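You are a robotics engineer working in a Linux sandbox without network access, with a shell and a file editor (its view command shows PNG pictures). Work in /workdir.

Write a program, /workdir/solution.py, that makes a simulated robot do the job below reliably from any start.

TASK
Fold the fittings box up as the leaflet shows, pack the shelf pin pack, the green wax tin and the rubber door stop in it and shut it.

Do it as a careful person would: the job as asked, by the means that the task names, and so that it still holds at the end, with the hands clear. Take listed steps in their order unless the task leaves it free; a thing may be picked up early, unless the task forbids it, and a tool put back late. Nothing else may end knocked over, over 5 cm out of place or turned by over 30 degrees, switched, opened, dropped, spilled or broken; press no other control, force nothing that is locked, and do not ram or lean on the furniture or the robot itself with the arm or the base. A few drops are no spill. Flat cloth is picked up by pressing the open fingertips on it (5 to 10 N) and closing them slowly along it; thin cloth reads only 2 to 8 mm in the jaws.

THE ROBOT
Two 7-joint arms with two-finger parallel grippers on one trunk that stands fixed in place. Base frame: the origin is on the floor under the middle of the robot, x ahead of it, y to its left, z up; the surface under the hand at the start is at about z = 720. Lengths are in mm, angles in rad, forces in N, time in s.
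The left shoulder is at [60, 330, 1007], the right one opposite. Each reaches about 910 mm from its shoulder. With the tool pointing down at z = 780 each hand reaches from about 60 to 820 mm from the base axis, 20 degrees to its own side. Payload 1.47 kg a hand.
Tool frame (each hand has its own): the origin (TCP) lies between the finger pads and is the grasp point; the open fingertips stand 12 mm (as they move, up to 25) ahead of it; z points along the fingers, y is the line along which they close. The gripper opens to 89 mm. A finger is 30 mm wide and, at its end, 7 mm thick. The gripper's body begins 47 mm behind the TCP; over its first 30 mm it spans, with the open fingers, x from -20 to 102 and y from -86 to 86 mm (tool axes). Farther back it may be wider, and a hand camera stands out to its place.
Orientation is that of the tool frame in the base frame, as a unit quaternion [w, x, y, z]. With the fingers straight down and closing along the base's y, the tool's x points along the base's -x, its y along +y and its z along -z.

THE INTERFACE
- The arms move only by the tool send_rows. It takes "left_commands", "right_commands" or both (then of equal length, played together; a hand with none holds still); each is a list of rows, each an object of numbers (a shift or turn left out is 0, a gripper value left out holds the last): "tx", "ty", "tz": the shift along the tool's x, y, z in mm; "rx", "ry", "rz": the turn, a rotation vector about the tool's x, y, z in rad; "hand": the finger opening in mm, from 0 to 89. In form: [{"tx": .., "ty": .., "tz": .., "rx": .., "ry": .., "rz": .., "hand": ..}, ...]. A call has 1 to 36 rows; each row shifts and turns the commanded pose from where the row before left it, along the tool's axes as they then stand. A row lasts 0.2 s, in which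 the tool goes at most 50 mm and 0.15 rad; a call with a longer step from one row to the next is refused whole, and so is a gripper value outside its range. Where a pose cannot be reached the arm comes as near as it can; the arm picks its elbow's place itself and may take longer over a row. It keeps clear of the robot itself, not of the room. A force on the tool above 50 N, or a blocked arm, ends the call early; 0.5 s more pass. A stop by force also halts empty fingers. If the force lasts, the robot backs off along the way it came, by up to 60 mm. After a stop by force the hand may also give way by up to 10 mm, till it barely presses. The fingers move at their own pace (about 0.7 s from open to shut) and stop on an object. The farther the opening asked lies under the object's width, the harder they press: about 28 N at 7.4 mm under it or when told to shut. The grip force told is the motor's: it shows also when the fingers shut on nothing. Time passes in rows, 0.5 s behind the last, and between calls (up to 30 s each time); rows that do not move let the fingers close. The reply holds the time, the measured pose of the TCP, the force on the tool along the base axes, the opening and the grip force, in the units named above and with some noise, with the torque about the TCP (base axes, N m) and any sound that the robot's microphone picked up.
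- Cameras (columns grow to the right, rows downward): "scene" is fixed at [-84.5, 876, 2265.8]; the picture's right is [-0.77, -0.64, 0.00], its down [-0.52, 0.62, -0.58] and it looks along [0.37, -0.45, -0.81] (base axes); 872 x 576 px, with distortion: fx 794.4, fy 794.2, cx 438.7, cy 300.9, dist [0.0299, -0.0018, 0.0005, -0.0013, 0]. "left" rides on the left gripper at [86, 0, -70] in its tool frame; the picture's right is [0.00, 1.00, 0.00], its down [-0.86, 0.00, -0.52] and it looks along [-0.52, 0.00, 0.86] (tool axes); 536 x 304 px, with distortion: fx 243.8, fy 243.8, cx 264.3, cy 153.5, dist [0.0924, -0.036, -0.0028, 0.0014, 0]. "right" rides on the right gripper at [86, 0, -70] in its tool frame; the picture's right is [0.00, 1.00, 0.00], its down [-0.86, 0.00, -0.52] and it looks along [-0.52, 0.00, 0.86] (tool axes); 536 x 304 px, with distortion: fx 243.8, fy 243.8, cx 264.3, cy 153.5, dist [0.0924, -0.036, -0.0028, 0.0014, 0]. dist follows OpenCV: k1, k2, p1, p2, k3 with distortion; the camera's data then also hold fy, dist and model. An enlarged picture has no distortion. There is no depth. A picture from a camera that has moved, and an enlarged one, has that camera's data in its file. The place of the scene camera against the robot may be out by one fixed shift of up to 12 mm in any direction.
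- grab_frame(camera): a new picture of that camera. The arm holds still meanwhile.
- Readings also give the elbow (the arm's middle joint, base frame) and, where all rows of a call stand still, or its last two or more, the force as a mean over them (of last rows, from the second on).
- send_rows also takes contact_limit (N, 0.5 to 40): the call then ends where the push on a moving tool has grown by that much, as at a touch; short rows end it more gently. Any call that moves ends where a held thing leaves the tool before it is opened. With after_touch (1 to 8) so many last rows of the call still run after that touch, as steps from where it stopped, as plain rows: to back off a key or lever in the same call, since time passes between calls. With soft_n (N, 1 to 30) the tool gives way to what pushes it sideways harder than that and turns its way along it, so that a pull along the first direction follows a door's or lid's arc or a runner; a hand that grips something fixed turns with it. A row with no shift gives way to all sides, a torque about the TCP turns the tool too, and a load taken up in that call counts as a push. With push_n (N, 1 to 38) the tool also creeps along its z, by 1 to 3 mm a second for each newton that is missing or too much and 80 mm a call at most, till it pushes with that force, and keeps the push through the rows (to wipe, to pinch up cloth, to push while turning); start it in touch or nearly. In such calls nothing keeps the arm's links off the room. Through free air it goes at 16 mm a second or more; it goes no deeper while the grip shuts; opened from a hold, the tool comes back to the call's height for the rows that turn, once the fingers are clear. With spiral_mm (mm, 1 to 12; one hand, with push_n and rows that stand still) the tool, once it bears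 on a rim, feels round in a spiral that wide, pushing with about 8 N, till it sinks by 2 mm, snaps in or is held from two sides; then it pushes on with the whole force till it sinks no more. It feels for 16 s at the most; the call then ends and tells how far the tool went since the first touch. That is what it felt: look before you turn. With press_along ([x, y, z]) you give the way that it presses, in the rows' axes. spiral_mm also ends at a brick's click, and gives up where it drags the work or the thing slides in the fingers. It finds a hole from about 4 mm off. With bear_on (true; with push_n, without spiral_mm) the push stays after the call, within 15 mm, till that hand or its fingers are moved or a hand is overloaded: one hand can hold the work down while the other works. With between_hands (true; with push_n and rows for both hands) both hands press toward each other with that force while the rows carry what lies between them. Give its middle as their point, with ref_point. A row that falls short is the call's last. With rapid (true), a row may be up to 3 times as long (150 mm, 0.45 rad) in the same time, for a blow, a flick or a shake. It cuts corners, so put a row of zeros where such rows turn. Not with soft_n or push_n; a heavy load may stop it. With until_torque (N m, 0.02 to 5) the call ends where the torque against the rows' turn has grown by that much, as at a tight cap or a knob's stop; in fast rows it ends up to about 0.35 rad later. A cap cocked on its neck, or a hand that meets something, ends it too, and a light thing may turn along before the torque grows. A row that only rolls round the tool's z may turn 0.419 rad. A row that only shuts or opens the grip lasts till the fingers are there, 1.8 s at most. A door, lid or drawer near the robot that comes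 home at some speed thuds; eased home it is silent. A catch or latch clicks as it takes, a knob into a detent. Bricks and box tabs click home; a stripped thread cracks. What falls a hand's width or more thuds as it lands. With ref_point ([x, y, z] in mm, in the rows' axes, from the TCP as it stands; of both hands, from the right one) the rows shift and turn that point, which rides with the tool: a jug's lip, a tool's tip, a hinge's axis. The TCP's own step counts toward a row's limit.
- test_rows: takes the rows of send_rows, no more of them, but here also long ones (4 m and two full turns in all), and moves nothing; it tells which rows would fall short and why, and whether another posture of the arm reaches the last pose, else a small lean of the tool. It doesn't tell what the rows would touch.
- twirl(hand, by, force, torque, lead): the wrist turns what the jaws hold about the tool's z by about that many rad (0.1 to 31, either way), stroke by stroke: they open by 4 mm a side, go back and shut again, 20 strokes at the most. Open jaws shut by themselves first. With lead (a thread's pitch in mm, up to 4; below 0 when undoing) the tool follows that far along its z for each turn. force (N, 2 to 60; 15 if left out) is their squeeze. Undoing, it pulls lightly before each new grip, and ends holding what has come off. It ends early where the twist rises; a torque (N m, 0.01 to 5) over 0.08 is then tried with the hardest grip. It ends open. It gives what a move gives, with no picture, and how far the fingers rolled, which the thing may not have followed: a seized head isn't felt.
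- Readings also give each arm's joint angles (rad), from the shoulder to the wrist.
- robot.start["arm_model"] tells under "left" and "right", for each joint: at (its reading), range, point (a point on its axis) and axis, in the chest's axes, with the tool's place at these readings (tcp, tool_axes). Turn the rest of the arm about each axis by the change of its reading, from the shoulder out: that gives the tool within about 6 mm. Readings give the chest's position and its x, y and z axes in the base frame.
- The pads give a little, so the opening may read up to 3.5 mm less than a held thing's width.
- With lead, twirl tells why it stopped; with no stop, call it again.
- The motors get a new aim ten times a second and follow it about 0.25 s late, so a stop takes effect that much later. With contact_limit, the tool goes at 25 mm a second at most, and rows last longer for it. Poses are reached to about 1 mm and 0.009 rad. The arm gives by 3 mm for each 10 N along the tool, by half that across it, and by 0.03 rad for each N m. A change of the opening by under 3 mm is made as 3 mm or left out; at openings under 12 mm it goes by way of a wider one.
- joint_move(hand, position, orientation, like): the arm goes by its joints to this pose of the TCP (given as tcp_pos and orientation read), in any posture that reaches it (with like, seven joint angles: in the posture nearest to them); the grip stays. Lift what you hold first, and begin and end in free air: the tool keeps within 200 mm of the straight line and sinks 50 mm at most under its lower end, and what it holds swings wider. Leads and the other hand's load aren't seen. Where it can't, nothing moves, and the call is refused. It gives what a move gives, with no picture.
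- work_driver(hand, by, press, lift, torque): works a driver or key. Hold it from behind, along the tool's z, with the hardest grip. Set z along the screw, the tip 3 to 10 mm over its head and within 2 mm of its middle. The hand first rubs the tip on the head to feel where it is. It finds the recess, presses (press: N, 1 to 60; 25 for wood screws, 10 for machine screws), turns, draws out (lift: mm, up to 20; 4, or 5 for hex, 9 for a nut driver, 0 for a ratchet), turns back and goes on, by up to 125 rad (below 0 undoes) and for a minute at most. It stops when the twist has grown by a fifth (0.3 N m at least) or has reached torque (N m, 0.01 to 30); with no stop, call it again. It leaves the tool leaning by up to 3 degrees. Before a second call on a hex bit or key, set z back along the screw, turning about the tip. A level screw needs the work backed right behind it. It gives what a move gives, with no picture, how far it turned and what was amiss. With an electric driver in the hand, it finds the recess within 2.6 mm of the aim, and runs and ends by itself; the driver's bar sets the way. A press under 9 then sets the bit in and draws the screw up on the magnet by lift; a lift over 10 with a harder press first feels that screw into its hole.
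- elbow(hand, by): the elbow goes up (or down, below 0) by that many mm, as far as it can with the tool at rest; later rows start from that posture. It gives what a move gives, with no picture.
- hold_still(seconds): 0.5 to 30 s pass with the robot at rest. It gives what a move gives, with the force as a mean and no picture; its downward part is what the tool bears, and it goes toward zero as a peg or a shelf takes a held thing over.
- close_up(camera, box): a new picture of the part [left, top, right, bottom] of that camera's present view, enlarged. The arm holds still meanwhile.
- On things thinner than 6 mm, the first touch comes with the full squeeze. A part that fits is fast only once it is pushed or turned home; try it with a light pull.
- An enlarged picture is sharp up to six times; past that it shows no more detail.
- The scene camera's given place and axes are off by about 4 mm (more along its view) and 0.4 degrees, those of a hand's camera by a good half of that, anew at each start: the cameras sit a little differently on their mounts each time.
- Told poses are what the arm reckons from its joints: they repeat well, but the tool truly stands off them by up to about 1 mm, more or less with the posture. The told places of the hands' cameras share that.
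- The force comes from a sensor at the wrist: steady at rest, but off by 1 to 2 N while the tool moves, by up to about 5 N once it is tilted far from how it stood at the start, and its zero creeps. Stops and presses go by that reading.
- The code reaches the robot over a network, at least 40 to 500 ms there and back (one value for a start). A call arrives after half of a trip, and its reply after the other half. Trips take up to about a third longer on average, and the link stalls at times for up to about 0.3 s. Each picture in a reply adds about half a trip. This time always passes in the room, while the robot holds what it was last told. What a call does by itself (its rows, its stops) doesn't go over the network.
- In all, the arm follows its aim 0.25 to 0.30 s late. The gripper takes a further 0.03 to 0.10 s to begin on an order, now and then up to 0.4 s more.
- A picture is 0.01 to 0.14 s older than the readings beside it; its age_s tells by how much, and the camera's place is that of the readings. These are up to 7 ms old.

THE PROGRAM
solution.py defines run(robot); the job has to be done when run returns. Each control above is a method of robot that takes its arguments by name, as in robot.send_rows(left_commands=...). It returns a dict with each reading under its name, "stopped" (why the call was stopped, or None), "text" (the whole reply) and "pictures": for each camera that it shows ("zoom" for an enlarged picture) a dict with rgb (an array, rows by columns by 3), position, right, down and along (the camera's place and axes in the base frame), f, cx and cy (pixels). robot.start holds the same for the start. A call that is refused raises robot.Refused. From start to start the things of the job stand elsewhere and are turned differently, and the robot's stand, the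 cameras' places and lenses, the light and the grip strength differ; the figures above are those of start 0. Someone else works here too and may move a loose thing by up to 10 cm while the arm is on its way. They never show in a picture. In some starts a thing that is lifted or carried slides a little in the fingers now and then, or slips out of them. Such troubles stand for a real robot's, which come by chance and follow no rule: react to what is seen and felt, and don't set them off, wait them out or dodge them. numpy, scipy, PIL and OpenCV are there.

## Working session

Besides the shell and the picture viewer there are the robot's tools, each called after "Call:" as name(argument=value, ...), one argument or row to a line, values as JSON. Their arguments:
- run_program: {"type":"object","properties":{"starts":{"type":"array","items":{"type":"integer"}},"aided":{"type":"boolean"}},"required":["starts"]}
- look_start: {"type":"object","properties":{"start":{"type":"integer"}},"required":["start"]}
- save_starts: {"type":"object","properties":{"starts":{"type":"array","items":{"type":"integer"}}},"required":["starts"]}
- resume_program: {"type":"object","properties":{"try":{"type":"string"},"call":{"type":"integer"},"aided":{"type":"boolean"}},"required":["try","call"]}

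Start 0 reads:
t: 0.0
left_tcp_pos: [482.6, 436.4, 1043.3]
left_orientation: [0.0, 0.001, 1.0, 0.0]
left_wrist_force: [0.0, 0.0, 0.0]
left_moment: [0.0, 0.0, 0.0]
left_opening: 88.8
left_grasp_force: 0.1
left_joint angles: [-0.642, -0.159, 0.365, 1.983, 0.058, 1.307, 2.843]
left_elbow: [73.0, 316.1, 1304.2]
right_tcp_pos: [451.2, -102.7, 979.1]
right_orientation: [0.0, -0.001, 1.0, 0.0]
right_wrist_force: [0.0, 0.0, 0.0]
right_moment: [0.0, 0.0, 0.0]
right_opening: 88.8
right_grasp_force: 0.1
right_joint angles: [0.454, -0.065, 0.072, 2.077, 0.005, 1.127, -2.621]
right_elbow: [88.0, -311.9, 1302.9]
chest position: [-0.1, -0.0, 1007.0]
chest axes: [[1.0, 0.0, 0.0], [0.0, 1.0, 0.0], [0.0, 0.0, 1.0]]
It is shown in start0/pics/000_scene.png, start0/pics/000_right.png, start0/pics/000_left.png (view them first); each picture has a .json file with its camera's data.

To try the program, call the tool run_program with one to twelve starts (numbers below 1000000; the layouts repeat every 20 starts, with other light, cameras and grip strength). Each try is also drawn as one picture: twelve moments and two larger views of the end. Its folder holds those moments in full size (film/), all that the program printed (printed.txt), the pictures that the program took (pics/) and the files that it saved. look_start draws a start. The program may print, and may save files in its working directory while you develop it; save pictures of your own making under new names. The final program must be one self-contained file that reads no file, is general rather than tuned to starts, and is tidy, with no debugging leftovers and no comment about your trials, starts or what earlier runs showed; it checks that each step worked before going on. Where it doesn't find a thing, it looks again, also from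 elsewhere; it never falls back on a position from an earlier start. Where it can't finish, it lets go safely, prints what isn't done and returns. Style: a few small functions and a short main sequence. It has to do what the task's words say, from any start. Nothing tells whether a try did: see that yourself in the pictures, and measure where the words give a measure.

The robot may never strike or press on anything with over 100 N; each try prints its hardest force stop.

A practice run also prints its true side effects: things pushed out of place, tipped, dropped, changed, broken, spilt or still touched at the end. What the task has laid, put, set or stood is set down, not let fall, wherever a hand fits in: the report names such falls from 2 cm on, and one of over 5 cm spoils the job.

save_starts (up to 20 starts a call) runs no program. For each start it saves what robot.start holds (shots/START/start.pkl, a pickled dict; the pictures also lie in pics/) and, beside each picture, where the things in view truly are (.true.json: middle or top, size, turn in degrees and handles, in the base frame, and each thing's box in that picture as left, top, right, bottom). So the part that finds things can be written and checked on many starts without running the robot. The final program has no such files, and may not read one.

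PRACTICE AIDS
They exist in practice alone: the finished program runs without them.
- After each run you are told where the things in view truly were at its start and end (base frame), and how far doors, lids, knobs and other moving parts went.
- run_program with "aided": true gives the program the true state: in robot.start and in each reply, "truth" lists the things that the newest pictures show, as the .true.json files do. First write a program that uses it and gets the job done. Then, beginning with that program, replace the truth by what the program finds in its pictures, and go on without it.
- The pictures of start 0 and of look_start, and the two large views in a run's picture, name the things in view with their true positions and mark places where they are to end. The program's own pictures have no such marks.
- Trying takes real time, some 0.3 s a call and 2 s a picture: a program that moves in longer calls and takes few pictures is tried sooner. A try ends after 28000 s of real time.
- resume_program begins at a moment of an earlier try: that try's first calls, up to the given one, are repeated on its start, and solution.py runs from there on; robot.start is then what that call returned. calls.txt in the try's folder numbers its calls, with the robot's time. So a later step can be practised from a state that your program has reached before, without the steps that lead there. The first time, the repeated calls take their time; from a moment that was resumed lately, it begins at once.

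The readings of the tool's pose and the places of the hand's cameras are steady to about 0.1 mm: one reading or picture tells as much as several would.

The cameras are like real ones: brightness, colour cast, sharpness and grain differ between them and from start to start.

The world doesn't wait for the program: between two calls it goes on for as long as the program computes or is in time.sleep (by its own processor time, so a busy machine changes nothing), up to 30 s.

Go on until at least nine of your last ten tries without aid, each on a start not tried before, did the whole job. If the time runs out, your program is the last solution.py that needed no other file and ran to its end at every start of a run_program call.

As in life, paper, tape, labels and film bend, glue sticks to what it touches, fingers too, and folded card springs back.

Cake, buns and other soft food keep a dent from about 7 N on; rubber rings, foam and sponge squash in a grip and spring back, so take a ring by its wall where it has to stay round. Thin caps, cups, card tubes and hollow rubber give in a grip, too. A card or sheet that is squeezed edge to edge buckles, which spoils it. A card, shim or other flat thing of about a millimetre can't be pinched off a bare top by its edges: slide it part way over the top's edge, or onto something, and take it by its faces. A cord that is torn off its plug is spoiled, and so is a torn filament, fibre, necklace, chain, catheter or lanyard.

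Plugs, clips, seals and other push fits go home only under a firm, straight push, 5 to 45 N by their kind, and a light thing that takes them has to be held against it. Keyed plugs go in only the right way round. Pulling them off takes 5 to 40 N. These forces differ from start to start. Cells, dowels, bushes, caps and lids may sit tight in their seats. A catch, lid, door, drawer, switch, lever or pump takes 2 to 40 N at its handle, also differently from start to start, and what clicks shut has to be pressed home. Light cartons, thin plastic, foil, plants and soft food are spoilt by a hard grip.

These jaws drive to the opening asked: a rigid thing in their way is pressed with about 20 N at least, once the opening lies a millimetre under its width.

```bash
cd /workdir; ls -laR . | head -50; for f in start0/pics/*.json; do echo $f; cat $f; echo; done; nproc; free -g; python3 -V
```

```text
.:
total 16
drwxr-xr-x  4 agent agent 4096 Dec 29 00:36 .
drwxr-xr-x 22 root  root  4096 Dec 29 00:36 ..
drwxr-xr-x  2 agent agent 4096 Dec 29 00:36 pics
drwxr-xr-x  3 agent agent 4096 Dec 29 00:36 start0

./pics:
total 8
drwxr-xr-x 2 agent agent 4096 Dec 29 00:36 .
drwxr-xr-x 4 agent agent 4096 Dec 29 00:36 ..

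./start0:
total 12
drwxr-xr-x 3 agent agent 4096 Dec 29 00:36 .
drwxr-xr-x 4 agent agent 4096 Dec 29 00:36 ..
drwxr-xr-x 2 agent agent 4096 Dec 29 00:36 pics

./start0/pics:
total 1304
drwxr-xr-x 2 agent agent   4096 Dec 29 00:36 .
drwxr-xr-x 3 agent agent   4096 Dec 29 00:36 ..
-rw-r--r-- 1 agent agent    272 Jan  1  1970 000_left.json
-rw-r--r-- 1 agent agent 270803 Jan  1  1970 000_left.png
-rw-r--r-- 1 agent agent    271 Jan  1  1970 000_right.json
-rw-r--r-- 1 agent agent 253273 Jan  1  1970 000_right.png
-rw-r--r-- 1 agent agent    276 Jan  1  1970 000_scene.json
-rw-r--r-- 1 agent agent 783941 Jan  1  1970 000_scene.png
start0/pics/000_left.json
{"position": [395.5, 436.3, 1114.5], "right": [0.0014, 1.0, 0.0005], "down": [0.8555, -0.0014, 0.5179], "along": [0.5179, -0.0004, -0.8555], "f": 243.8, "cx": 264.3, "cy": 153.5, "fy": 243.8, "dist": [0.0924, -0.036, -0.0028, 0.0014, 0], "model": "radial", "age_s": 0.047}
start0/pics/000_right.json
{"position": [366.6, -102.0, 1049.4], "right": [-0.002, 1.0, 0.0003], "down": [0.8556, 0.0015, 0.5176], "along": [0.5176, 0.0013, -0.8556], "f": 243.8, "cx": 264.3, "cy": 153.5, "fy": 243.8, "dist": [0.0924, -0.036, -0.0028, 0.0014, 0], "model": "radial", "age_s": 0.044}
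start0/pics/000_scene.json
{"position": [-84.5, 876.0, 2265.8], "right": [-0.7654, -0.6435, 0.0], "down": [-0.5233, 0.6225, -0.5819], "along": [0.3745, -0.4454, -0.8133], "f": 794.4, "cx": 438.7, "cy": 300.9, "fy": 794.2, "dist": [0.0299, -0.0018, 0.0005, -0.0013, 0], "model": "radial", "age_s": 0.017}
2
               total        used        free      shared  buff/cache   available
Mem:               3           0           3           0           0           3
Swap:              0           0           0
Python 3.13.15
```

View /workdir/start0/pics/000_scene.png

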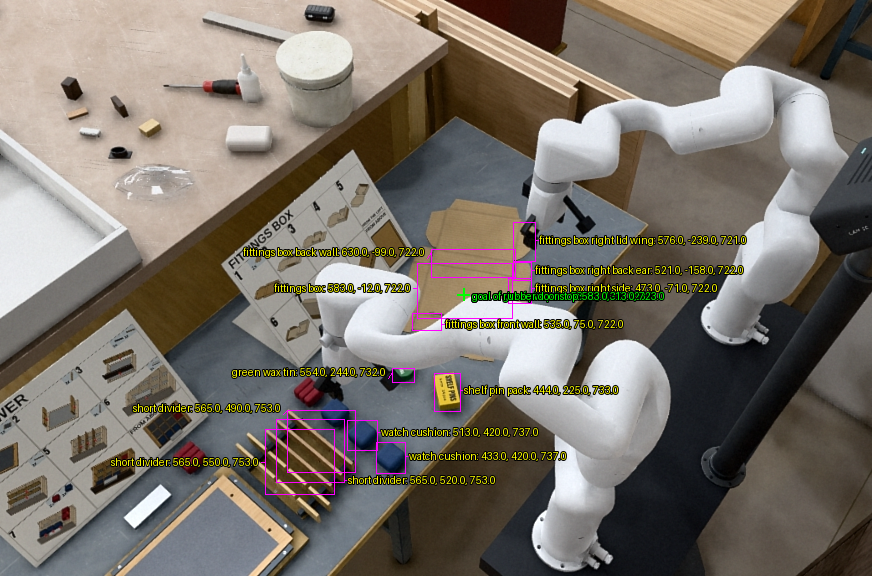

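View /workdir/start0/pics/000_right.png

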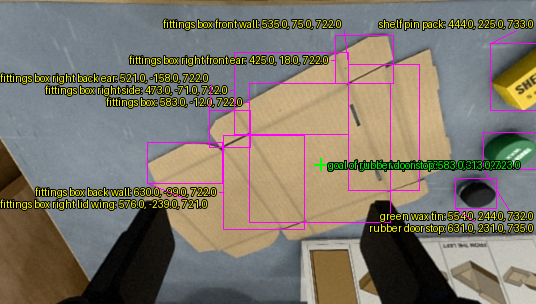

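View /workdir/start0/pics/000_left.png

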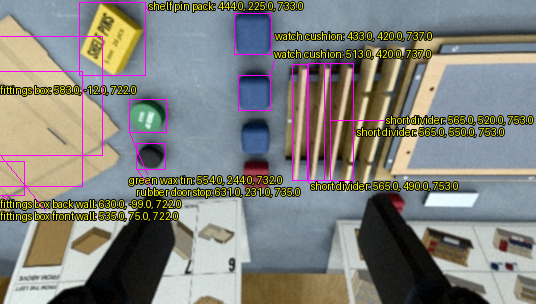

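Call:
save_starts(
  starts=[0,1,2,3,4,5,6,7,8,9,10,11,12,13,14,15,16,17,18,19],
)

```text
shots/0: start.pkl, pics/000_scene.true.json, pics/000_right.true.json, pics/000_left.true.json
shots/1: start.pkl, pics/000_scene.true.json, pics/000_right.true.json, pics/000_left.true.json
shots/2: start.pkl, pics/000_scene.true.json, pics/000_right.true.json, pics/000_left.true.json
shots/3: start.pkl, pics/000_scene.true.json, pics/000_right.true.json, pics/000_left.true.json
shots/4: start.pkl, pics/000_scene.true.json, pics/000_right.true.json, pics/000_left.true.json
shots/5: start.pkl, pics/000_scene.true.json, pics/000_right.true.json, pics/000_left.true.json
shots/6: start.pkl, pics/000_scene.true.json, pics/000_right.true.json, pics/000_left.true.json
shots/7: start.pkl, pics/000_scene.true.json, pics/000_right.true.json, pics/000_left.true.json
shots/8: start.pkl, pics/000_scene.true.json, pics/000_right.true.json, pics/000_left.true.json
shots/9: start.pkl, pics/000_scene.true.json, pics/000_right.true.json, pics/000_left.true.json
shots/10: start.pkl, pics/000_scene.true.json, pics/000_right.true.json, pics/000_left.true.json
shots/11: start.pkl, pics/000_scene.true.json, pics/000_right.true.json, pics/000_left.true.json
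shots/12: start.pkl, pics/000_scene.true.json, pics/000_right.true.json, pics/000_left.true.json
shots/13: start.pkl, pics/000_scene.true.json, pics/000_right.true.json, pics/000_left.true.json
shots/14: start.pkl, pics/000_scene.true.json, pics/000_right.true.json, pics/000_left.true.json
shots/15: start.pkl, pics/000_scene.true.json, pics/000_right.true.json, pics/000_left.true.json
shots/16: start.pkl, pics/000_scene.true.json, pics/000_right.true.json, pics/000_left.true.json
shots/17: start.pkl, pics/000_scene.true.json, pics/000_right.true.json, pics/000_left.true.json
shots/18: start.pkl, pics/000_scene.true.json, pics/000_right.true.json, pics/000_left.true.json
shots/19: start.pkl, pics/000_scene.true.json, pics/000_right.true.json, pics/000_left.true.json
```

```bash
cd /workdir; ls -la shots/0 shots/0/pics; for c in scene right left; do cat shots/0/pics/000_$c.true.json; echo; done; python3 -c "
import pickle
d=pickle.load(open('shots/0/start.pkl','rb'))
for k,v in d.items():
    if k!='pictures': print(k, v)
for k,v in d['pictures'].items(): print(k, {a:(b if a!='rgb' else b.shape) for a,b in v.items()})
"; pip list 2>/dev/null
```

```text
shots/0:
total 2444
drwxr-xr-x  3 agent agent    4096 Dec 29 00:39 .
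drwxr-xr-x 22 agent agent    4096 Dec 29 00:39 ..
drwxr-xr-x  2 agent agent    4096 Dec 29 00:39 pics
-rw-r--r--  1 agent agent 2489455 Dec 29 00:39 start.pkl

shots/0/pics:
total 1308
drwxr-xr-x 2 agent agent   4096 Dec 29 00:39 .
drwxr-xr-x 3 agent agent   4096 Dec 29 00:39 ..
-rw-r--r-- 1 agent agent    272 Jan  1  1970 000_left.json
-rw-r--r-- 1 agent agent 262187 Jan  1  1970 000_left.png
-rw-r--r-- 1 agent agent   2961 Jan  1  1970 000_left.true.json
-rw-r--r-- 1 agent agent    271 Jan  1  1970 000_right.json
-rw-r--r-- 1 agent agent 247287 Jan  1  1970 000_right.png
-rw-r--r-- 1 agent agent   2941 Jan  1  1970 000_right.true.json
-rw-r--r-- 1 agent agent    276 Jan  1  1970 000_scene.json
-rw-r--r-- 1 agent agent 789638 Jan  1  1970 000_scene.png
-rw-r--r-- 1 agent agent   3034 Jan  1  1970 000_scene.true.json
{"time_s": 0.0, "things": [{"name": "fittings box", "centre": [583.0, -12.0, 722.0], "size": [203.0, 153.0, 3.0], "yaw": -151.0, "tilt": 0, "foot_top_z": [720.0, 723.0], "box": [417, 263, 512, 318]}, {"name": "shelf pin pack", "centre": [444.0, 225.0, 733.0], "size": [75.0, 45.0, 26.0], "yaw": 140.0, "tilt": 0, "foot_top_z": [720.0, 746.0], "box": [434, 373, 460, 411]}, {"name": "fittings box inside", "top": [583.0, -13.0, 723.0], "size": [176.0, 116.0], "yaw": -151.0}, {"name": "green wax tin", "centre": [554.0, 244.0, 732.0], "size": [49.0, 49.0, 24.0], "yaw": -27.0, "tilt": 0, "foot_top_z": [720.0, 744.0], "box": [392, 368, 414, 382]}, {"name": "rubber door stop", "centre": [631.0, 231.0, 735.0], "size": [41.0, 41.0, 30.0], "yaw": -100.0, "tilt": 0, "foot_top_z": [720.0, 750.0]}, {"name": "fittings box right side", "centre": [473.0, -71.0, 722.0], "moves": "turns", "axis": [-0.48, 0.88, 0.0], "pivot": [493.0, -60.0, 722.0], "now": -0.0, "shut_open": [90.0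, 0.0], "box": [508, 278, 531, 303]}, {"name": "fittings box right back ear", "centre": [521.0, -158.0, 722.0], "handles": [[534.0, -172.0, 722.0]], "moves": "turns", "axis": [-0.88, -0.48, 0.0], "pivot": [508.0, -136.0, 722.0], "now": 0.0, "shut_open": [90.0, 0.0], "box": [513, 262, 531, 280]}, {"name": "fittings box right front ear", "centre": [425.0, 18.0, 722.0], "handles": [[418.0, 40.0, 722.0]], "moves": "turns", "axis": [0.88, 0.48, 0.0], "pivot": [438.0, -7.0, 722.0], "now": -0.0, "shut_open": [90.0, 0.0]}, {"name": "short divider", "centre": [565.0, 490.0, 753.0], "size": [187.0, 6.0, 36.0], "yaw": 0.0, "tilt": 0, "foot_top_z": [735.0, 771.0], "box": [287, 410, 355, 472]}, {"name": "watch cushion", "centre": [513.0, 420.0, 737.0], "size": [48.0, 48.0, 34.0], "yaw": -90.0, "tilt": 0, "foot_top_z": [720.0, 754.0], "box": [347, 420, 377, 450]}, {"name": "watch cushion", "centre": [433.0, 420.0, 737.0], "size": [48.0, 48.0, 34.0], "yaw": -90.0, "tilt": 0, "foot_top_z": [720.0, 754.0], "box": [376, 442, 405, 473]}, {"name": "short divider", "centre": [565.0, 520.0, 753.0], "size": [187.0, 6.0, 36.0], "yaw": 0.0, "tilt": 0, "foot_top_z": [735.0, 771.0], "box": [276, 419, 344, 482]}, {"name": "fittings box back wall", "centre": [630.0, -99.0, 722.0], "moves": "turns", "axis": [-0.88, -0.48, 0.0], "pivot": [619.0, -79.0, 722.0], "now": -0.1, "shut_open": [90.0, 0.0], "box": [431, 249, 515, 277]}, {"name": "fittings box right lid wing", "centre": [576.0, -239.0, 721.0], "handles": [[570.0, -253.0, 721.0]], "moves": "turns", "axis": [-0.48, 0.88, 0.0], "pivot": [590.0, -228.0, 721.0], "now": 0.0, "shut_open": [90.0, 0.0], "box": [513, 222, 535, 261]}, {"name": "short divider", "centre": [565.0, 550.0, 753.0], "size": [187.0, 6.0, 36.0], "yaw": 0.0, "tilt": 0, "foot_top_z":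 [735.0, 771.0], "box": [265, 429, 334, 494]}, {"name": "fittings box front wall", "centre": [535.0, 75.0, 722.0], "moves": "turns", "axis": [0.88, 0.48, 0.0], "pivot": [546.0, 56.0, 722.0], "now": -0.0, "shut_open": [90.0, 0.0], "box": [412, 313, 441, 330]}]}
{"time_s": 0.0, "things": [{"name": "fittings box", "centre": [583.0, -12.0, 722.0], "size": [203.0, 153.0, 3.0], "yaw": -151.0, "tilt": 0, "foot_top_z": [720.0, 723.0], "box": [249, 83, 390, 222]}, {"name": "shelf pin pack", "centre": [444.0, 225.0, 733.0], "size": [75.0, 45.0, 26.0], "yaw": 140.0, "tilt": 0, "foot_top_z": [720.0, 746.0], "box": [490, 43, 542, 110]}, {"name": "fittings box inside", "top": [583.0, -13.0, 723.0], "size": [176.0, 116.0], "yaw": -151.0}, {"name": "green wax tin", "centre": [554.0, 244.0, 732.0], "size": [49.0, 49.0, 24.0], "yaw": -27.0, "tilt": 0, "foot_top_z": [720.0, 744.0], "box": [483, 132, 536, 169]}, {"name": "rubber door stop", "centre": [631.0, 231.0, 735.0], "size": [41.0, 41.0, 30.0], "yaw": -100.0, "tilt": 0, "foot_top_z": [720.0, 750.0], "box": [455, 178, 496, 208]}, {"name": "fittings box right side", "centre": [473.0, -71.0, 722.0], "moves": "turns", "axis": [-0.48, 0.88, 0.0], "pivot": [493.0, -60.0, 722.0], "now": -0.0, "shut_open": [90.0, 0.0], "box": [234, 52, 348, 134]}, {"name": "fittings box right back ear", "centre": [521.0, -158.0, 722.0], "handles": [[534.0, -172.0, 722.0]], "moves": "turns", "axis": [-0.88, -0.48, 0.0], "pivot": [508.0, -136.0, 722.0], "now": 0.0, "shut_open": [90.0, 0.0], "box": [209, 110, 250, 147]}, {"name": "fittings box right front ear", "centre": [425.0, 18.0, 722.0], "handles": [[418.0, 40.0, 722.0]], "moves": "turns", "axis": [0.88, 0.48, 0.0], "pivot": [438.0, -7.0, 722.0], "now": -0.0, "shut_open": [90.0, 0.0], "box": [335, 35, 393,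 83]}, {"name": "short divider", "centre": [565.0, 490.0, 753.0], "size": [187.0, 6.0, 36.0], "yaw": 0.0, "tilt": 0, "foot_top_z": [735.0, 771.0]}, {"name": "watch cushion", "centre": [513.0, 420.0, 737.0], "size": [48.0, 48.0, 34.0], "yaw": -90.0, "tilt": 0, "foot_top_z": [720.0, 754.0]}, {"name": "watch cushion", "centre": [433.0, 420.0, 737.0], "size": [48.0, 48.0, 34.0], "yaw": -90.0, "tilt": 0, "foot_top_z": [720.0, 754.0]}, {"name": "short divider", "centre": [565.0, 520.0, 753.0], "size": [187.0, 6.0, 36.0], "yaw": 0.0, "tilt": 0, "foot_top_z": [735.0, 771.0]}, {"name": "fittings box back wall", "centre": [630.0, -99.0, 722.0], "moves": "turns", "axis": [-0.88, -0.48, 0.0], "pivot": [619.0, -79.0, 722.0], "now": -0.1, "shut_open": [90.0, 0.0], "box": [223, 135, 304, 229]}, {"name": "fittings box right lid wing", "centre": [576.0, -239.0, 721.0], "handles": [[570.0, -253.0, 721.0]], "moves": "turns", "axis": [-0.48, 0.88, 0.0], "pivot": [590.0, -228.0, 721.0], "now": 0.0, "shut_open": [90.0, 0.0], "box": [147, 142, 222, 183]}, {"name": "short divider", "centre": [565.0, 550.0, 753.0], "size": [187.0, 6.0, 36.0], "yaw": 0.0, "tilt": 0, "foot_top_z": [735.0, 771.0]}, {"name": "fittings box front wall", "centre": [535.0, 75.0, 722.0], "moves": "turns", "axis": [0.88, 0.48, 0.0], "pivot": [546.0, 56.0, 722.0], "now": -0.0, "shut_open": [90.0, 0.0], "box": [348, 64, 419, 190]}]}
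{"time_s": 0.0, "things": [{"name": "fittings box", "centre": [583.0, -12.0, 722.0], "size": [203.0, 153.0, 3.0], "yaw": -151.0, "tilt": 0, "foot_top_z": [720.0, 723.0], "box": [-11, 71, 82, 186]}, {"name": "shelf pin pack", "centre": [444.0, 225.0, 733.0], "size": [75.0, 45.0, 26.0], "yaw": 140.0, "tilt": 0, "foot_top_z": [720.0, 746.0], "box": [79, 2, 145, 75]}, {"name": "fittings box inside", "top": [583.0, -13.0, 723.0], "size": [176.0, 116.0], "yaw": -151.0}, {"name": "green wax tin", "centre": [554.0, 244.0, 732.0], "size": [49.0, 49.0, 24.0], "yaw": -27.0, "tilt": 0, "foot_top_z": [720.0, 744.0], "box": [129, 99, 166, 132]}, {"name": "rubber door stop", "centre": [631.0, 231.0, 735.0], "size": [41.0, 41.0, 30.0], "yaw": -100.0, "tilt": 0, "foot_top_z": [720.0, 750.0], "box": [136, 143, 165, 169]}, {"name": "fittings box right side", "centre": [473.0, -71.0, 722.0], "moves": "turns", "axis": [-0.48, 0.88, 0.0], "pivot": [493.0, -60.0, 722.0], "now": -0.0, "shut_open": [90.0, 0.0]}, {"name": "fittings box right back ear", "centre": [521.0, -158.0, 722.0], "handles": [[534.0, -172.0, 722.0]], "moves": "turns", "axis": [-0.88, -0.48, 0.0], "pivot": [508.0, -136.0, 722.0], "now": 0.0, "shut_open": [90.0, 0.0]}, {"name": "fittings box right front ear", "centre": [425.0, 18.0, 722.0], "handles": [[418.0, 40.0, 722.0]], "moves": "turns", "axis": [0.88, 0.48, 0.0], "pivot": [438.0, -7.0, 722.0], "now": -0.0, "shut_open": [90.0, 0.0]}, {"name": "short divider", "centre": [565.0, 490.0, 753.0], "size": [187.0, 6.0, 36.0], "yaw": 0.0, "tilt": 0, "foot_top_z": [735.0, 771.0], "box": [292, 64, 307, 180]}, {"name": "watch cushion", "centre": [513.0, 420.0, 737.0], "size": [48.0, 48.0, 34.0], "yaw": -90.0, "tilt": 0, "foot_top_z": [720.0, 754.0], "box": [238, 75, 270, 110]}, {"name":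 "watch cushion", "centre": [433.0, 420.0, 737.0], "size": [48.0, 48.0, 34.0], "yaw": -90.0, "tilt": 0, "foot_top_z": [720.0, 754.0], "box": [234, 13, 271, 54]}, {"name": "short divider", "centre": [565.0, 520.0, 753.0], "size": [187.0, 6.0, 36.0], "yaw": 0.0, "tilt": 0, "foot_top_z": [735.0, 771.0], "box": [308, 63, 330, 180]}, {"name": "fittings box back wall", "centre": [630.0, -99.0, 722.0], "moves": "turns", "axis": [-0.88, -0.48, 0.0], "pivot": [619.0, -79.0, 722.0], "now": -0.1, "shut_open": [90.0, 0.0], "box": [-10, 161, 24, 195]}, {"name": "fittings box right lid wing", "centre": [576.0, -239.0, 721.0], "handles": [[570.0, -253.0, 721.0]], "moves": "turns", "axis": [-0.48, 0.88, 0.0], "pivot": [590.0, -228.0, 721.0], "now": 0.0, "shut_open": [90.0, 0.0]}, {"name": "short divider", "centre": [565.0, 550.0, 753.0], "size": [187.0, 6.0, 36.0], "yaw": 0.0, "tilt": 0, "foot_top_z": [735.0, 771.0], "box": [324, 63, 353, 180]}, {"name": "fittings box front wall", "centre": [535.0, 75.0, 722.0], "moves": "turns", "axis": [0.88, 0.48, 0.0], "pivot": [546.0, 56.0, 722.0], "now": -0.0, "shut_open": [90.0, 0.0], "box": [-11, 36, 102, 155]}]}
stopped None
text t: 0.0
left_tcp_pos: [482.6, 436.4, 1043.3]
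left_orientation: [0.0, 0.001, 1.0, 0.0]
left_wrist_force: [0.0, 0.0, 0.0]
left_moment: [0.0, 0.0, 0.0]
left_opening: 88.8
left_grasp_force: 0.1
left_joint angles: [-0.642, -0.159, 0.365, 1.983, 0.058, 1.307, 2.843]
left_elbow: [73.0, 316.1, 1304.2]
right_tcp_pos: [451.2, -102.7, 979.1]
right_orientation: [0.0, -0.001, 1.0, 0.0]
right_wrist_force: [0.0, 0.0, 0.0]
right_moment: [0.0, 0.0, 0.0]
right_opening: 88.8
right_grasp_force: 0.1
right_joint angles: [0.454, -0.065, 0.072, 2.077, 0.005, 1.127, -2.621]
right_elbow: [88.0, -311.9, 1302.9]
chest position: [-0.1, -0.0, 1007.0]
chest axes: [[1.0, 0.0, 0.0], [0.0, 1.0, 0.0], [0.0, 0.0, 1.0]]
t 0.0
left_tcp_pos [482.6, 436.4, 1043.3]
left_orientation [0.0, 0.001, 1.0, 0.0]
left_wrist_force [0.0, 0.0, 0.0]
left_moment [0.0, 0.0, 0.0]
left_opening 88.8
left_grasp_force 0.1
left_joint angles [-0.642, -0.159, 0.365, 1.983, 0.058, 1.307, 2.843]
left_elbow [73.0, 316.1, 1304.2]
right_tcp_pos [451.2, -102.7, 979.1]
right_orientation [0.0, -0.001, 1.0, 0.0]
right_wrist_force [0.0, 0.0, 0.0]
right_moment [0.0, 0.0, 0.0]
right_opening 88.8
right_grasp_force 0.1
right_joint angles [0.454, -0.065, 0.072, 2.077, 0.005, 1.127, -2.621]
right_elbow [88.0, -311.9, 1302.9]
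chest position [-0.1, -0.0, 1007.0]
chest axes [[1.0, 0.0, 0.0], [0.0, 1.0, 0.0], [0.0, 0.0, 1.0]]
arm_model {'left': {'at': [-0.64193, -0.15952, 0.36547, 1.98304, 0.05829, 1.3076, 2.84401], 'range': [[-3.05433, 3.05433], [-2.02458, 2.05949], [-3.05433, 3.05433], [-0.05236, 3.15905], [-3.05433, 3.05433], [-1.65806, 3.10669], [-3.05433, 3.05433]], 'point': [[60.0, 330.0, 0.0], [60.0, 330.0, 0.0], [22.7, 302.1, 289.3], [72.7, 316.1, 297.1], [409.6, 414.0, 282.9], [409.6, 414.0, 282.9], [482.4, 436.2, 185.9]], 'axis': [[0.0, 0.0, -1.0], [-0.5987, 0.801, 0.0], [0.1273, 0.0951, -0.9873], [-0.2765, 0.9593, 0.0568], [-0.9238, -0.2816, 0.2596], [-0.2915, 0.9566, 0.0005], [-0.0005, -0.0007, 1.0]], 'slides': [False, False, False, False, False, False, False], 'tcp': [482.5, 436.3, 36.1], 'tool_axes': [[-1.0, 0.0018, -0.0005], [0.0018, 1.0, 0.0007], [0.0005, 0.0007, -1.0]]}, 'right': {'at': [0.45291, -0.0644, 0.07173, 2.07781, 0.00506, 1.12783, -2.62061], 'range': [[-3.05433, 3.05433], [-2.02458, 2.05949], [-3.05433, 3.05433], [-0.05236, 3.15905], [-3.05433, 3.05433], [-1.65806, 3.10669], [-3.05433, 3.05433]], 'point': [[60.0, -330.0, 0.0], [60.0, -330.0, 0.0], [43.0, -338.3, 292.4], [88.4, -312.0, 295.8], [385.2, -140.7, 219.1], [385.2, -140.7, 219.1], [451.0, -102.8, 122.1]], 'axis': [[0.0, 0.0, 1.0], [-0.4376, 0.8992, 0.0], [-0.0579, -0.0282, 0.9979], [-0.5008, 0.8655, -0.0046], [0.7831, 0.4508, -0.4283], [-0.4989, 0.8666, 0.0], [0.0003, 0.0001, -1.0]], 'slides': [False, False, False, False, False, False, False], 'tcp': [451.1, -102.7, -27.7], 'tool_axes': [[-1.0, -0.0014, -0.0003], [-0.0015, 1.0, 0.0001], [0.0003, 0.0001, -1.0]]}}
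scene {'position': array([ -84.5,  876. , 2265.8]), 'right': array([-0.7654, -0.6435,  0.    ]), 'down': array([-0.5233,  0.6225, -0.5819]), 'along': array([ 0.3745, -0.4454, -0.8133]), 'f': 794.4, 'cx': 438.7, 'cy': 300.9, 'fy': 794.2, 'dist': array([ 0.0299, -0.0018,  0.0005, -0.0013,  0.    ]), 'model': 'radial', 'age_s': 0.017, 'rgb': (576, 872, 3)}
right {'position': array([ 366.6, -102. , 1049.4]), 'right': array([-2.e-03,  1.e+00,  3.e-04]), 'down': array([0.8556, 0.0015, 0.5176]), 'along': array([ 0.5176,  0.0013, -0.8556]), 'f': 243.8, 'cx': 264.3, 'cy': 153.5, 'fy': 243.8, 'dist': array([ 0.0924, -0.036 , -0.0028,  0.0014,  0.    ]), 'model': 'radial', 'age_s': 0.044, 'rgb': (304, 536, 3)}
left {'position': array([ 395.5,  436.3, 1114.5]), 'right': array([1.4e-03, 1.0e+00, 5.0e-04]), 'down': array([ 0.8555, -0.0014,  0.5179]), 'along': array([ 5.179e-01, -4.000e-04, -8.555e-01]), 'f': 243.8, 'cx': 264.3, 'cy': 153.5, 'fy': 243.8, 'dist': array([ 0.0924, -0.036 , -0.0028,  0.0014,  0.    ]), 'model': 'radial', 'age_s': 0.047, 'rgb': (304, 536, 3)}
```

```bash
cd /workdir; mkdir -p view; python3 -c "
from PIL import Image
import numpy as np
for g in range(5):
    ims=[Image.open(f'shots/{g*4+i}/pics/000_scene.png') for i in range(4)]
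    W=Image.new('RGB',(872*2,576*2))
    for i,im in enumerate(ims): W.paste(im,((i%2)*872,(i//2)*576))
    W.save(f'view/scenes{g}.png')
import json
for s in range(20):
    T={}
    for c in ['scene','right','left']:
        for t in json.load(open(f'shots/{s}/pics/000_{c}.true.json'))['things']: T[t['name']]=t
    print(s, [(n,T[n]['centre'],T[n]['size'],T[n]['yaw']) for n in ['fittings box','shelf pin pack','green wax tin','rubber door stop'] if n in T])
    print('    ', [n for n in T if 'fittings' not in n])
"
```

```text
0 [('fittings box', [583.0, -12.0, 722.0], [203.0, 153.0, 3.0], -151.0), ('shelf pin pack', [444.0, 225.0, 733.0], [75.0, 45.0, 26.0], 140.0), ('green wax tin', [554.0, 244.0, 732.0], [49.0, 49.0, 24.0], -27.0), ('rubber door stop', [631.0, 231.0, 735.0], [41.0, 41.0, 30.0], -100.0)]
     ['shelf pin pack', 'green wax tin', 'rubber door stop', 'short divider', 'watch cushion']
1 [('fittings box', [538.0, -135.0, 722.0], [203.0, 153.0, 3.0], -157.0), ('shelf pin pack', [634.0, 244.0, 733.0], [75.0, 45.0, 26.0], 9.0), ('green wax tin', [458.0, 93.0, 732.0], [49.0, 49.0, 24.0], -17.0), ('rubber door stop', [559.0, 119.0, 735.0], [41.0, 41.0, 30.0], -4.0)]
     ['shelf pin pack', 'green wax tin', 'rubber door stop', 'watch cushion']
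2 [('fittings box', [546.0, -156.0, 722.0], [203.0, 153.0, 3.0], -138.0), ('shelf pin pack', [526.0, 167.0, 733.0], [75.0, 45.0, 26.0], -94.0), ('green wax tin', [596.0, 117.0, 732.0], [49.0, 49.0, 24.0], 168.0), ('rubber door stop', [706.0, 105.0, 735.0], [41.0, 41.0, 30.0], 51.0)]
     ['shelf pin pack', 'green wax tin', 'rubber door stop', 'watch cushion']
3 [('fittings box', [575.0, -118.0, 721.0], [203.0, 153.0, 3.0], 167.0), ('shelf pin pack', [508.0, 137.0, 733.0], [75.0, 45.0, 26.0], 55.0), ('green wax tin', [618.0, 196.0, 732.0], [49.0, 49.0, 24.0], 175.0), ('rubber door stop', [671.0, 111.0, 735.0], [41.0, 41.0, 30.0], 129.0)]
     ['shelf pin pack', 'green wax tin', 'rubber door stop', 'watch cushion', 'short divider', 'ring pad']
4 [('fittings box', [555.0, -185.0, 722.0], [203.0, 153.0, 3.0], 179.0), ('shelf pin pack', [597.0, 177.0, 733.0], [75.0, 45.0, 26.0], 134.0), ('green wax tin', [422.0, 172.0, 732.0], [49.0, 49.0, 24.0], -60.0), ('rubber door stop', [457.0, 62.0, 735.0], [41.0, 41.0, 30.0], 137.0)]
     ['shelf pin pack', 'green wax tin', 'rubber door stop', 'watch cushion', 'short divider', 'ring pad']
5 [('fittings box', [606.0, -271.0, 722.0], [203.0, 153.0, 3.0], -147.0), ('shelf pin pack', [453.0, 151.0, 733.0], [75.0, 45.0, 26.0], -44.0), ('green wax tin', [508.0, -48.0, 732.0], [49.0, 49.0, 24.0], 109.0), ('rubber door stop', [540.0, 103.0, 735.0], [41.0, 41.0, 30.0], -31.0)]
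     ['shelf pin pack', 'green wax tin', 'rubber door stop', 'watch cushion', 'short divider']
6 [('fittings box', [570.0, -200.0, 722.0], [203.0, 153.0, 3.0], 138.0), ('shelf pin pack', [466.0, 224.0, 733.0], [75.0, 45.0, 26.0], -94.0), ('green wax tin', [495.0, 107.0, 732.0], [49.0, 49.0, 24.0], -157.0), ('rubber door stop', [605.0, 175.0, 735.0], [41.0, 41.0, 30.0], 129.0)]
     ['shelf pin pack', 'green wax tin', 'rubber door stop']
7 [('fittings box', [529.0, -193.0, 721.0], [203.0, 153.0, 3.0], -154.0), ('shelf pin pack', [536.0, 47.0, 733.0], [75.0, 45.0, 26.0], -108.0), ('green wax tin', [590.0, 141.0, 732.0], [49.0, 49.0, 24.0], -83.0), ('rubber door stop', [423.0, -34.0, 735.0], [41.0, 41.0, 30.0], 11.0)]
     ['shelf pin pack', 'green wax tin', 'rubber door stop', 'watch cushion', 'ring pad', 'short divider', 'long divider']
8 [('fittings box', [563.0, -130.0, 722.0], [203.0, 153.0, 3.0], -172.0), ('shelf pin pack', [653.0, 256.0, 733.0], [75.0, 45.0, 26.0], 158.0), ('green wax tin', [443.0, 236.0, 732.0], [49.0, 49.0, 24.0], -152.0), ('rubber door stop', [737.0, 77.0, 735.0], [41.0, 41.0, 30.0], -144.0)]
     ['shelf pin pack', 'green wax tin', 'rubber door stop', 'watch cushion']
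9 [('fittings box', [549.0, -128.0, 722.0], [203.0, 153.0, 3.0], -142.0), ('shelf pin pack', [640.0, 123.0, 733.0], [75.0, 45.0, 26.0], 145.0), ('green wax tin', [544.0, 151.0, 732.0], [49.0, 49.0, 24.0], -22.0), ('rubber door stop', [432.0, 158.0, 735.0], [41.0, 41.0, 30.0], -147.0)]
     ['shelf pin pack', 'green wax tin', 'rubber door stop', 'watch cushion']
10 [('fittings box', [585.0, -53.0, 722.0], [203.0, 153.0, 3.0], -166.0), ('shelf pin pack', [443.0, 193.0, 733.0], [75.0, 45.0, 26.0], 151.0), ('green wax tin', [627.0, 265.0, 732.0], [49.0, 49.0, 24.0], -112.0), ('rubber door stop', [700.0, 134.0, 735.0], [41.0, 41.0, 30.0], -113.0)]
     ['shelf pin pack', 'green wax tin', 'rubber door stop', 'watch cushion']
11 [('fittings box', [555.0, -116.0, 722.0], [203.0, 153.0, 3.0], -156.0), ('shelf pin pack', [438.0, 127.0, 733.0], [75.0, 45.0, 26.0], -14.0), ('green wax tin', [625.0, 112.0, 732.0], [49.0, 49.0, 24.0], 50.0), ('rubber door stop', [528.0, 71.0, 737.0], [41.0, 41.0, 30.0], 77.0)]
     ['shelf pin pack', 'green wax tin', 'rubber door stop', 'watch cushion', 'short divider']
12 [('fittings box', [550.0, -233.0, 721.0], [203.0, 153.0, 3.0], 177.0), ('shelf pin pack', [697.0, 147.0, 733.0], [75.0, 45.0, 26.0], -16.0), ('green wax tin', [442.0, 46.0, 732.0], [49.0, 49.0, 24.0], -117.0), ('rubber door stop', [620.0, 56.0, 735.0], [41.0, 41.0, 30.0], 173.0)]
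     ['shelf pin pack', 'green wax tin', 'rubber door stop', 'watch cushion', 'short divider']
13 [('fittings box', [526.0, -115.0, 722.0], [203.0, 153.0, 3.0], -149.0), ('shelf pin pack', [468.0, 147.0, 733.0], [75.0, 45.0, 26.0], -16.0), ('green wax tin', [601.0, 111.0, 732.0], [49.0, 49.0, 24.0], -1.0), ('rubber door stop', [663.0, 174.0, 735.0], [41.0, 41.0, 30.0], 178.0)]
     ['shelf pin pack', 'green wax tin', 'rubber door stop', 'watch cushion', 'short divider']
14 [('fittings box', [567.0, -125.0, 721.0], [203.0, 153.0, 3.0], 167.0), ('shelf pin pack', [667.0, 194.0, 733.0], [75.0, 45.0, 26.0], 146.0), ('green wax tin', [421.0, 196.0, 732.0], [49.0, 49.0, 24.0], -36.0), ('rubber door stop', [545.0, 135.0, 735.0], [41.0, 41.0, 30.0], 40.0)]
     ['shelf pin pack', 'green wax tin', 'rubber door stop', 'watch cushion', 'short divider']
15 [('fittings box', [592.0, -46.0, 722.0], [203.0, 153.0, 3.0], -167.0), ('shelf pin pack', [488.0, 175.0, 733.0], [75.0, 45.0, 26.0], 3.0), ('green wax tin', [695.0, 179.0, 732.0], [49.0, 49.0, 24.0], -108.0), ('rubber door stop', [739.0, 300.0, 735.0], [41.0, 41.0, 30.0], 87.0)]
     ['shelf pin pack', 'green wax tin', 'rubber door stop', 'watch cushion']
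16 [('fittings box', [592.0, -165.0, 721.0], [203.0, 153.0, 3.0], -167.0), ('shelf pin pack', [422.0, 158.0, 733.0], [75.0, 45.0, 26.0], 59.0), ('green wax tin', [619.0, 153.0, 732.0], [49.0, 49.0, 24.0], -142.0), ('rubber door stop', [621.0, 244.0, 735.0], [41.0, 41.0, 30.0], -33.0)]
     ['shelf pin pack', 'green wax tin', 'rubber door stop', 'watch cushion', 'short divider']
17 [('fittings box', [563.0, -133.0, 721.0], [203.0, 153.0, 3.0], -167.0), ('shelf pin pack', [563.0, 199.0, 733.0], [75.0, 45.0, 26.0], -165.0), ('green wax tin', [697.0, 119.0, 732.0], [49.0, 49.0, 24.0], -55.0), ('rubber door stop', [479.0, 114.0, 735.0], [41.0, 41.0, 30.0], 163.0)]
     ['shelf pin pack', 'green wax tin', 'rubber door stop', 'watch cushion', 'short divider']
18 [('fittings box', [608.0, -254.0, 722.0], [203.0, 153.0, 3.0], -136.0), ('shelf pin pack', [568.0, 54.0, 733.0], [75.0, 45.0, 26.0], 164.0), ('green wax tin', [425.0, 180.0, 732.0], [49.0, 49.0, 24.0], -28.0), ('rubber door stop', [728.0, 185.0, 735.0], [41.0, 41.0, 30.0], -152.0)]
     ['shelf pin pack', 'green wax tin', 'rubber door stop', 'watch cushion', 'short divider', 'long divider', 'ring pad']
19 [('fittings box', [608.0, -225.0, 721.0], [203.0, 153.0, 3.0], -161.0), ('shelf pin pack', [480.0, 125.0, 733.0], [75.0, 45.0, 26.0], 52.0), ('green wax tin', [459.0, 9.0, 732.0], [49.0, 49.0, 24.0], -151.0), ('rubber door stop', [673.0, 178.0, 735.0], [41.0, 41.0, 30.0], -117.0)]
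     ['shelf pin pack', 'green wax tin', 'rubber door stop', 'watch cushion', 'short divider', 'ring pad', 'long divider']
```

View /workdir/view/scenes0.png

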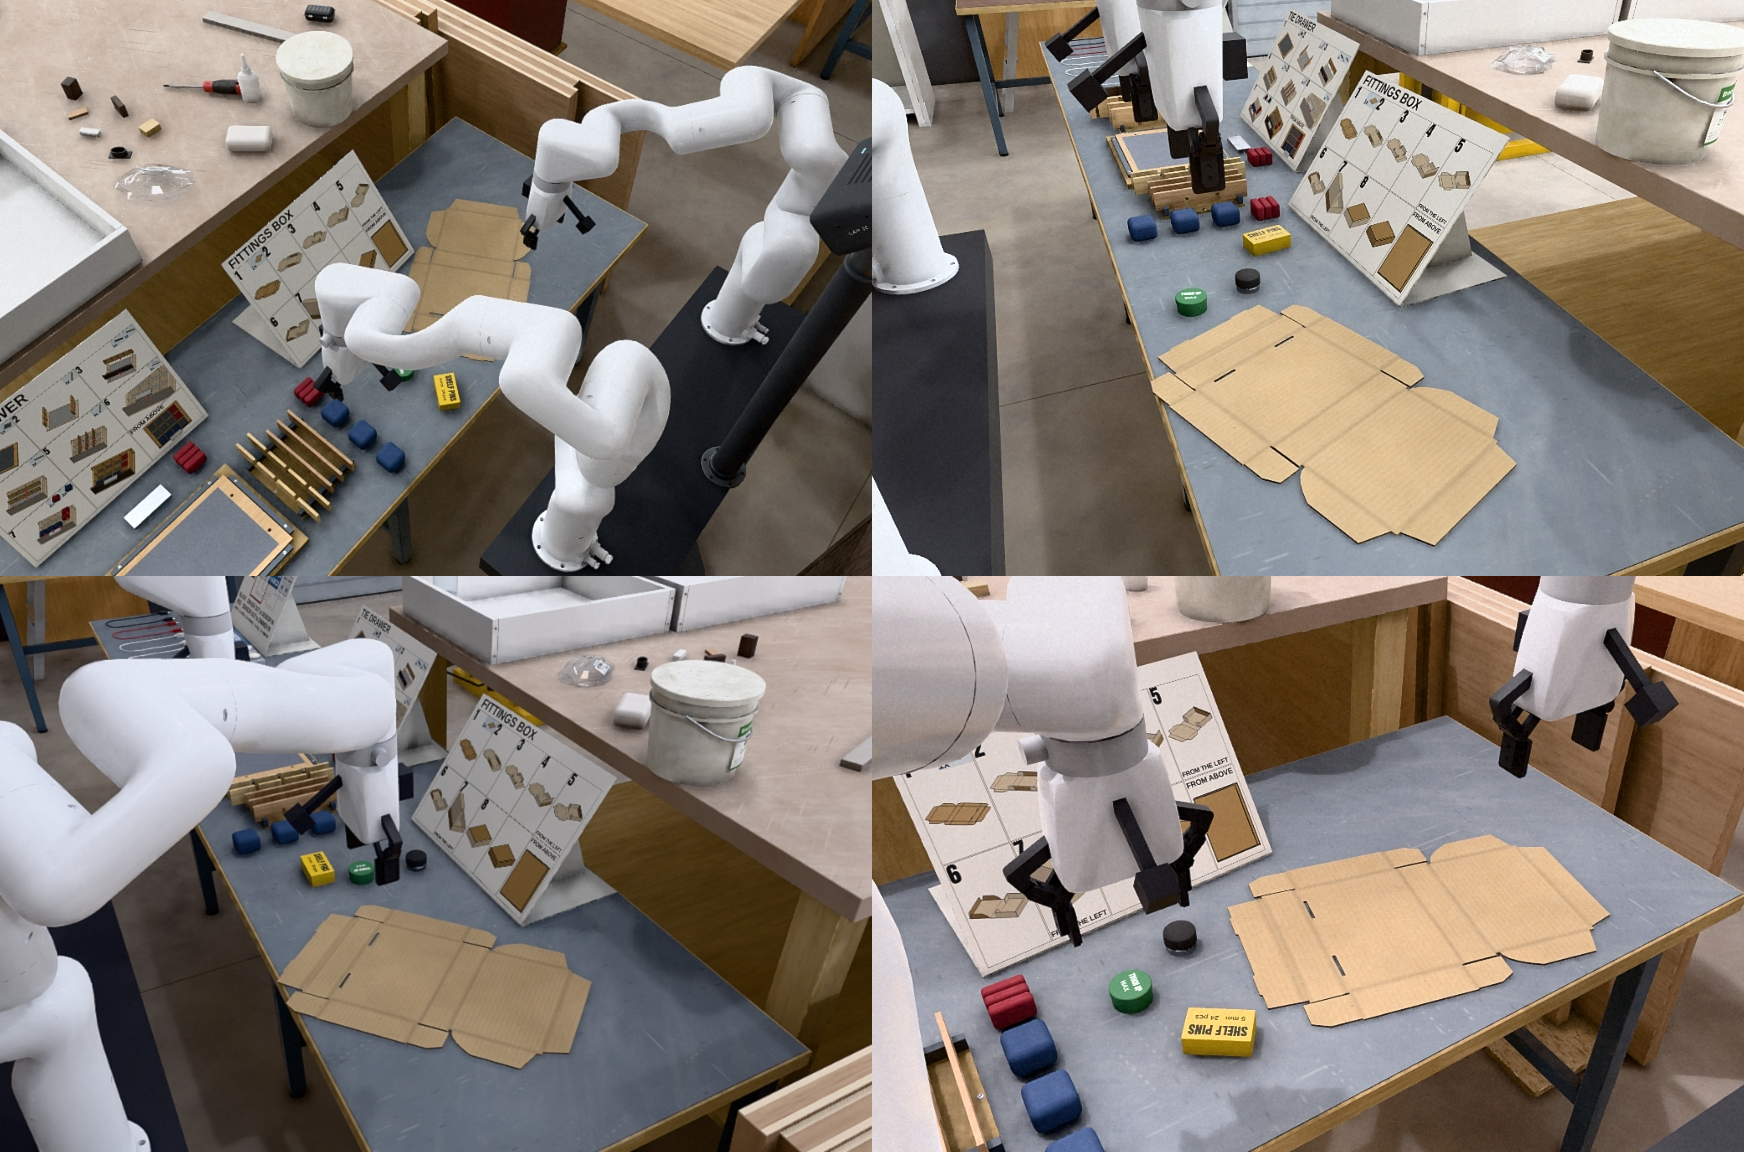

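View /workdir/view/scenes1.png

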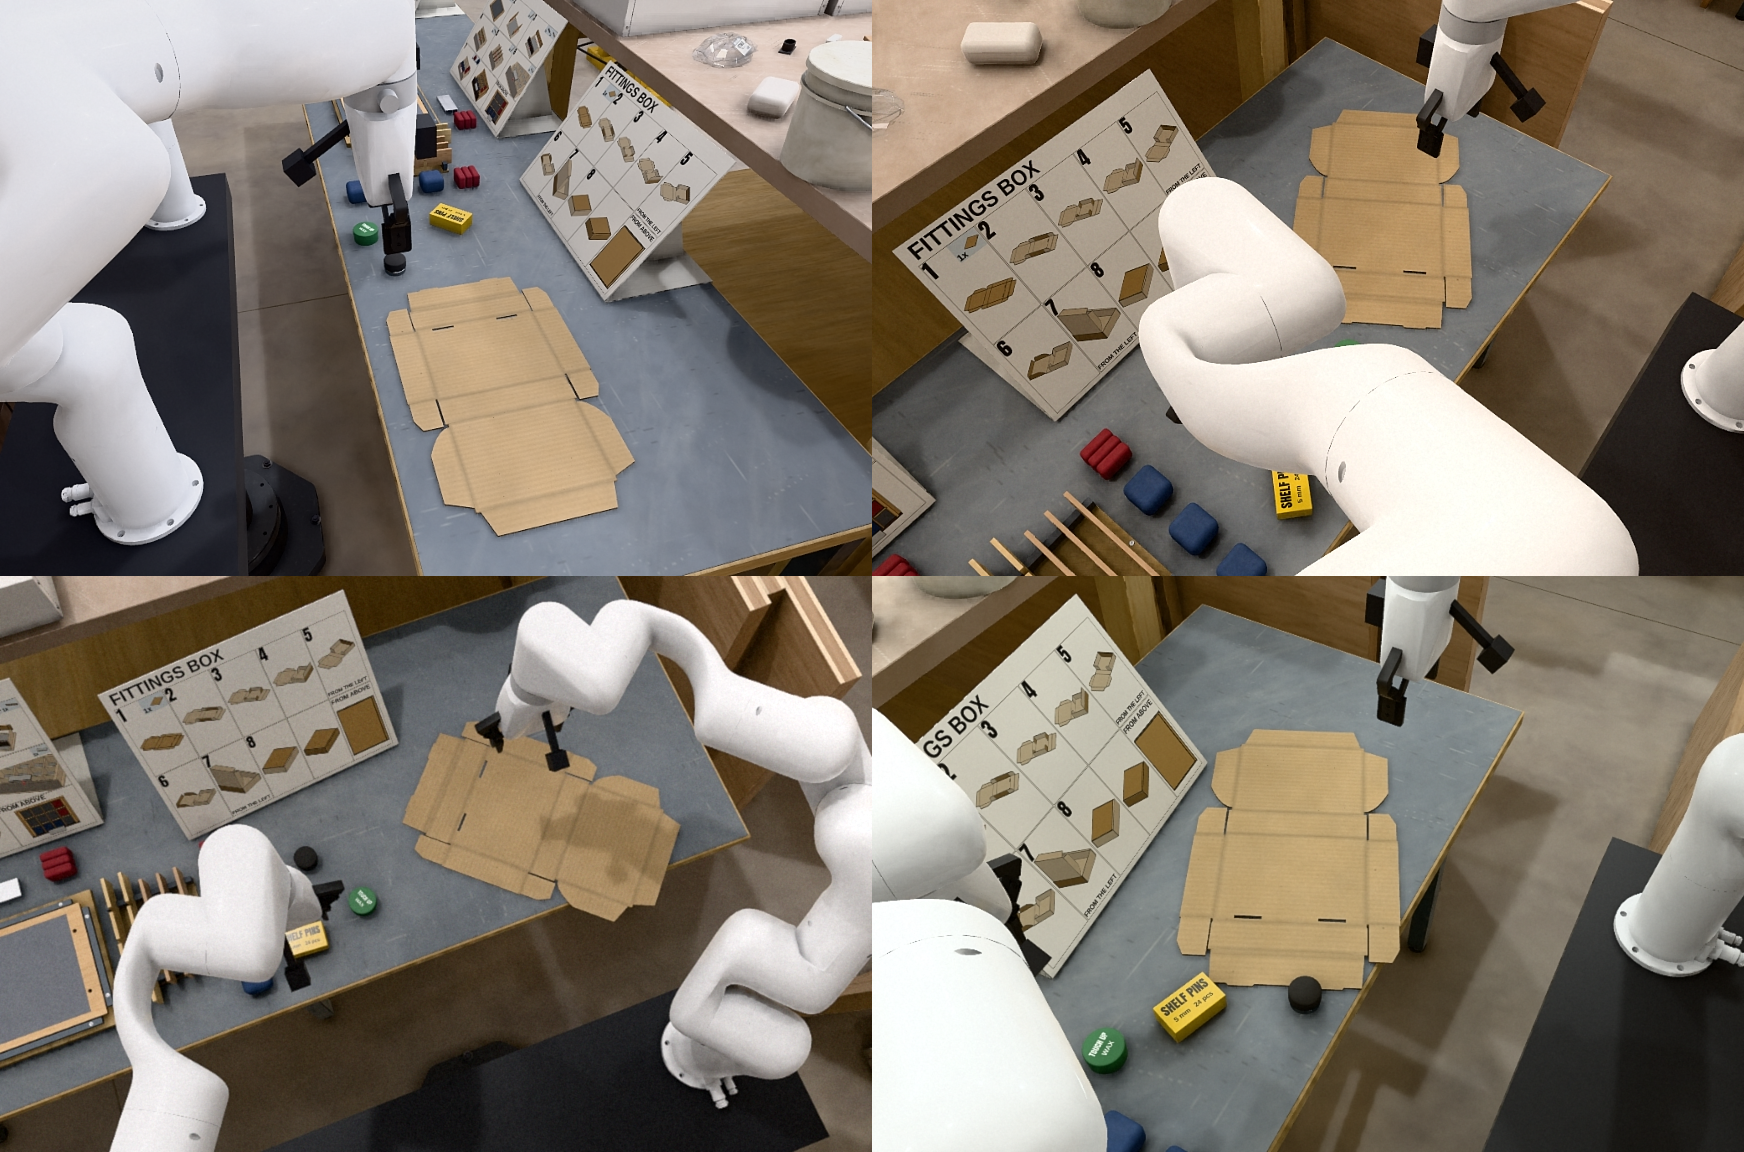

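```bash
cd /workdir; cat > solution.py <<'EOF'
import numpy as np, json, pickle
from PIL import Image
def run(robot):
    print(dir(robot))
    print(json.dumps(robot.start.get('truth')))
    r = robot.close_up(camera='scene', box=[410,60,650,310])
    for i,b in enumerate([[420,70,520,170],[480,90,580,190],[540,120,640,220],[410,150,510,250],[460,180,560,280],[510,210,610,310]]):
        r = robot.close_up(camera='scene', box=b)
        print(r['pictures']['zoom']['rgb'].shape, r['t'] if 't' in r else r.keys())
    print(r['text'])
    print({k:v for k,v in r['pictures']['zoom'].items() if k!='rgb'})
    r = robot.close_up(camera='scene', box=[270,290,660,560])
    r = robot.send_rows(right_commands=[{'tz':1}])
    print(r.keys(), r['pictures'].keys())
    print(r['text'])
    print(json.dumps(r.get('truth')))
EOF
```

```text
(no output)
```

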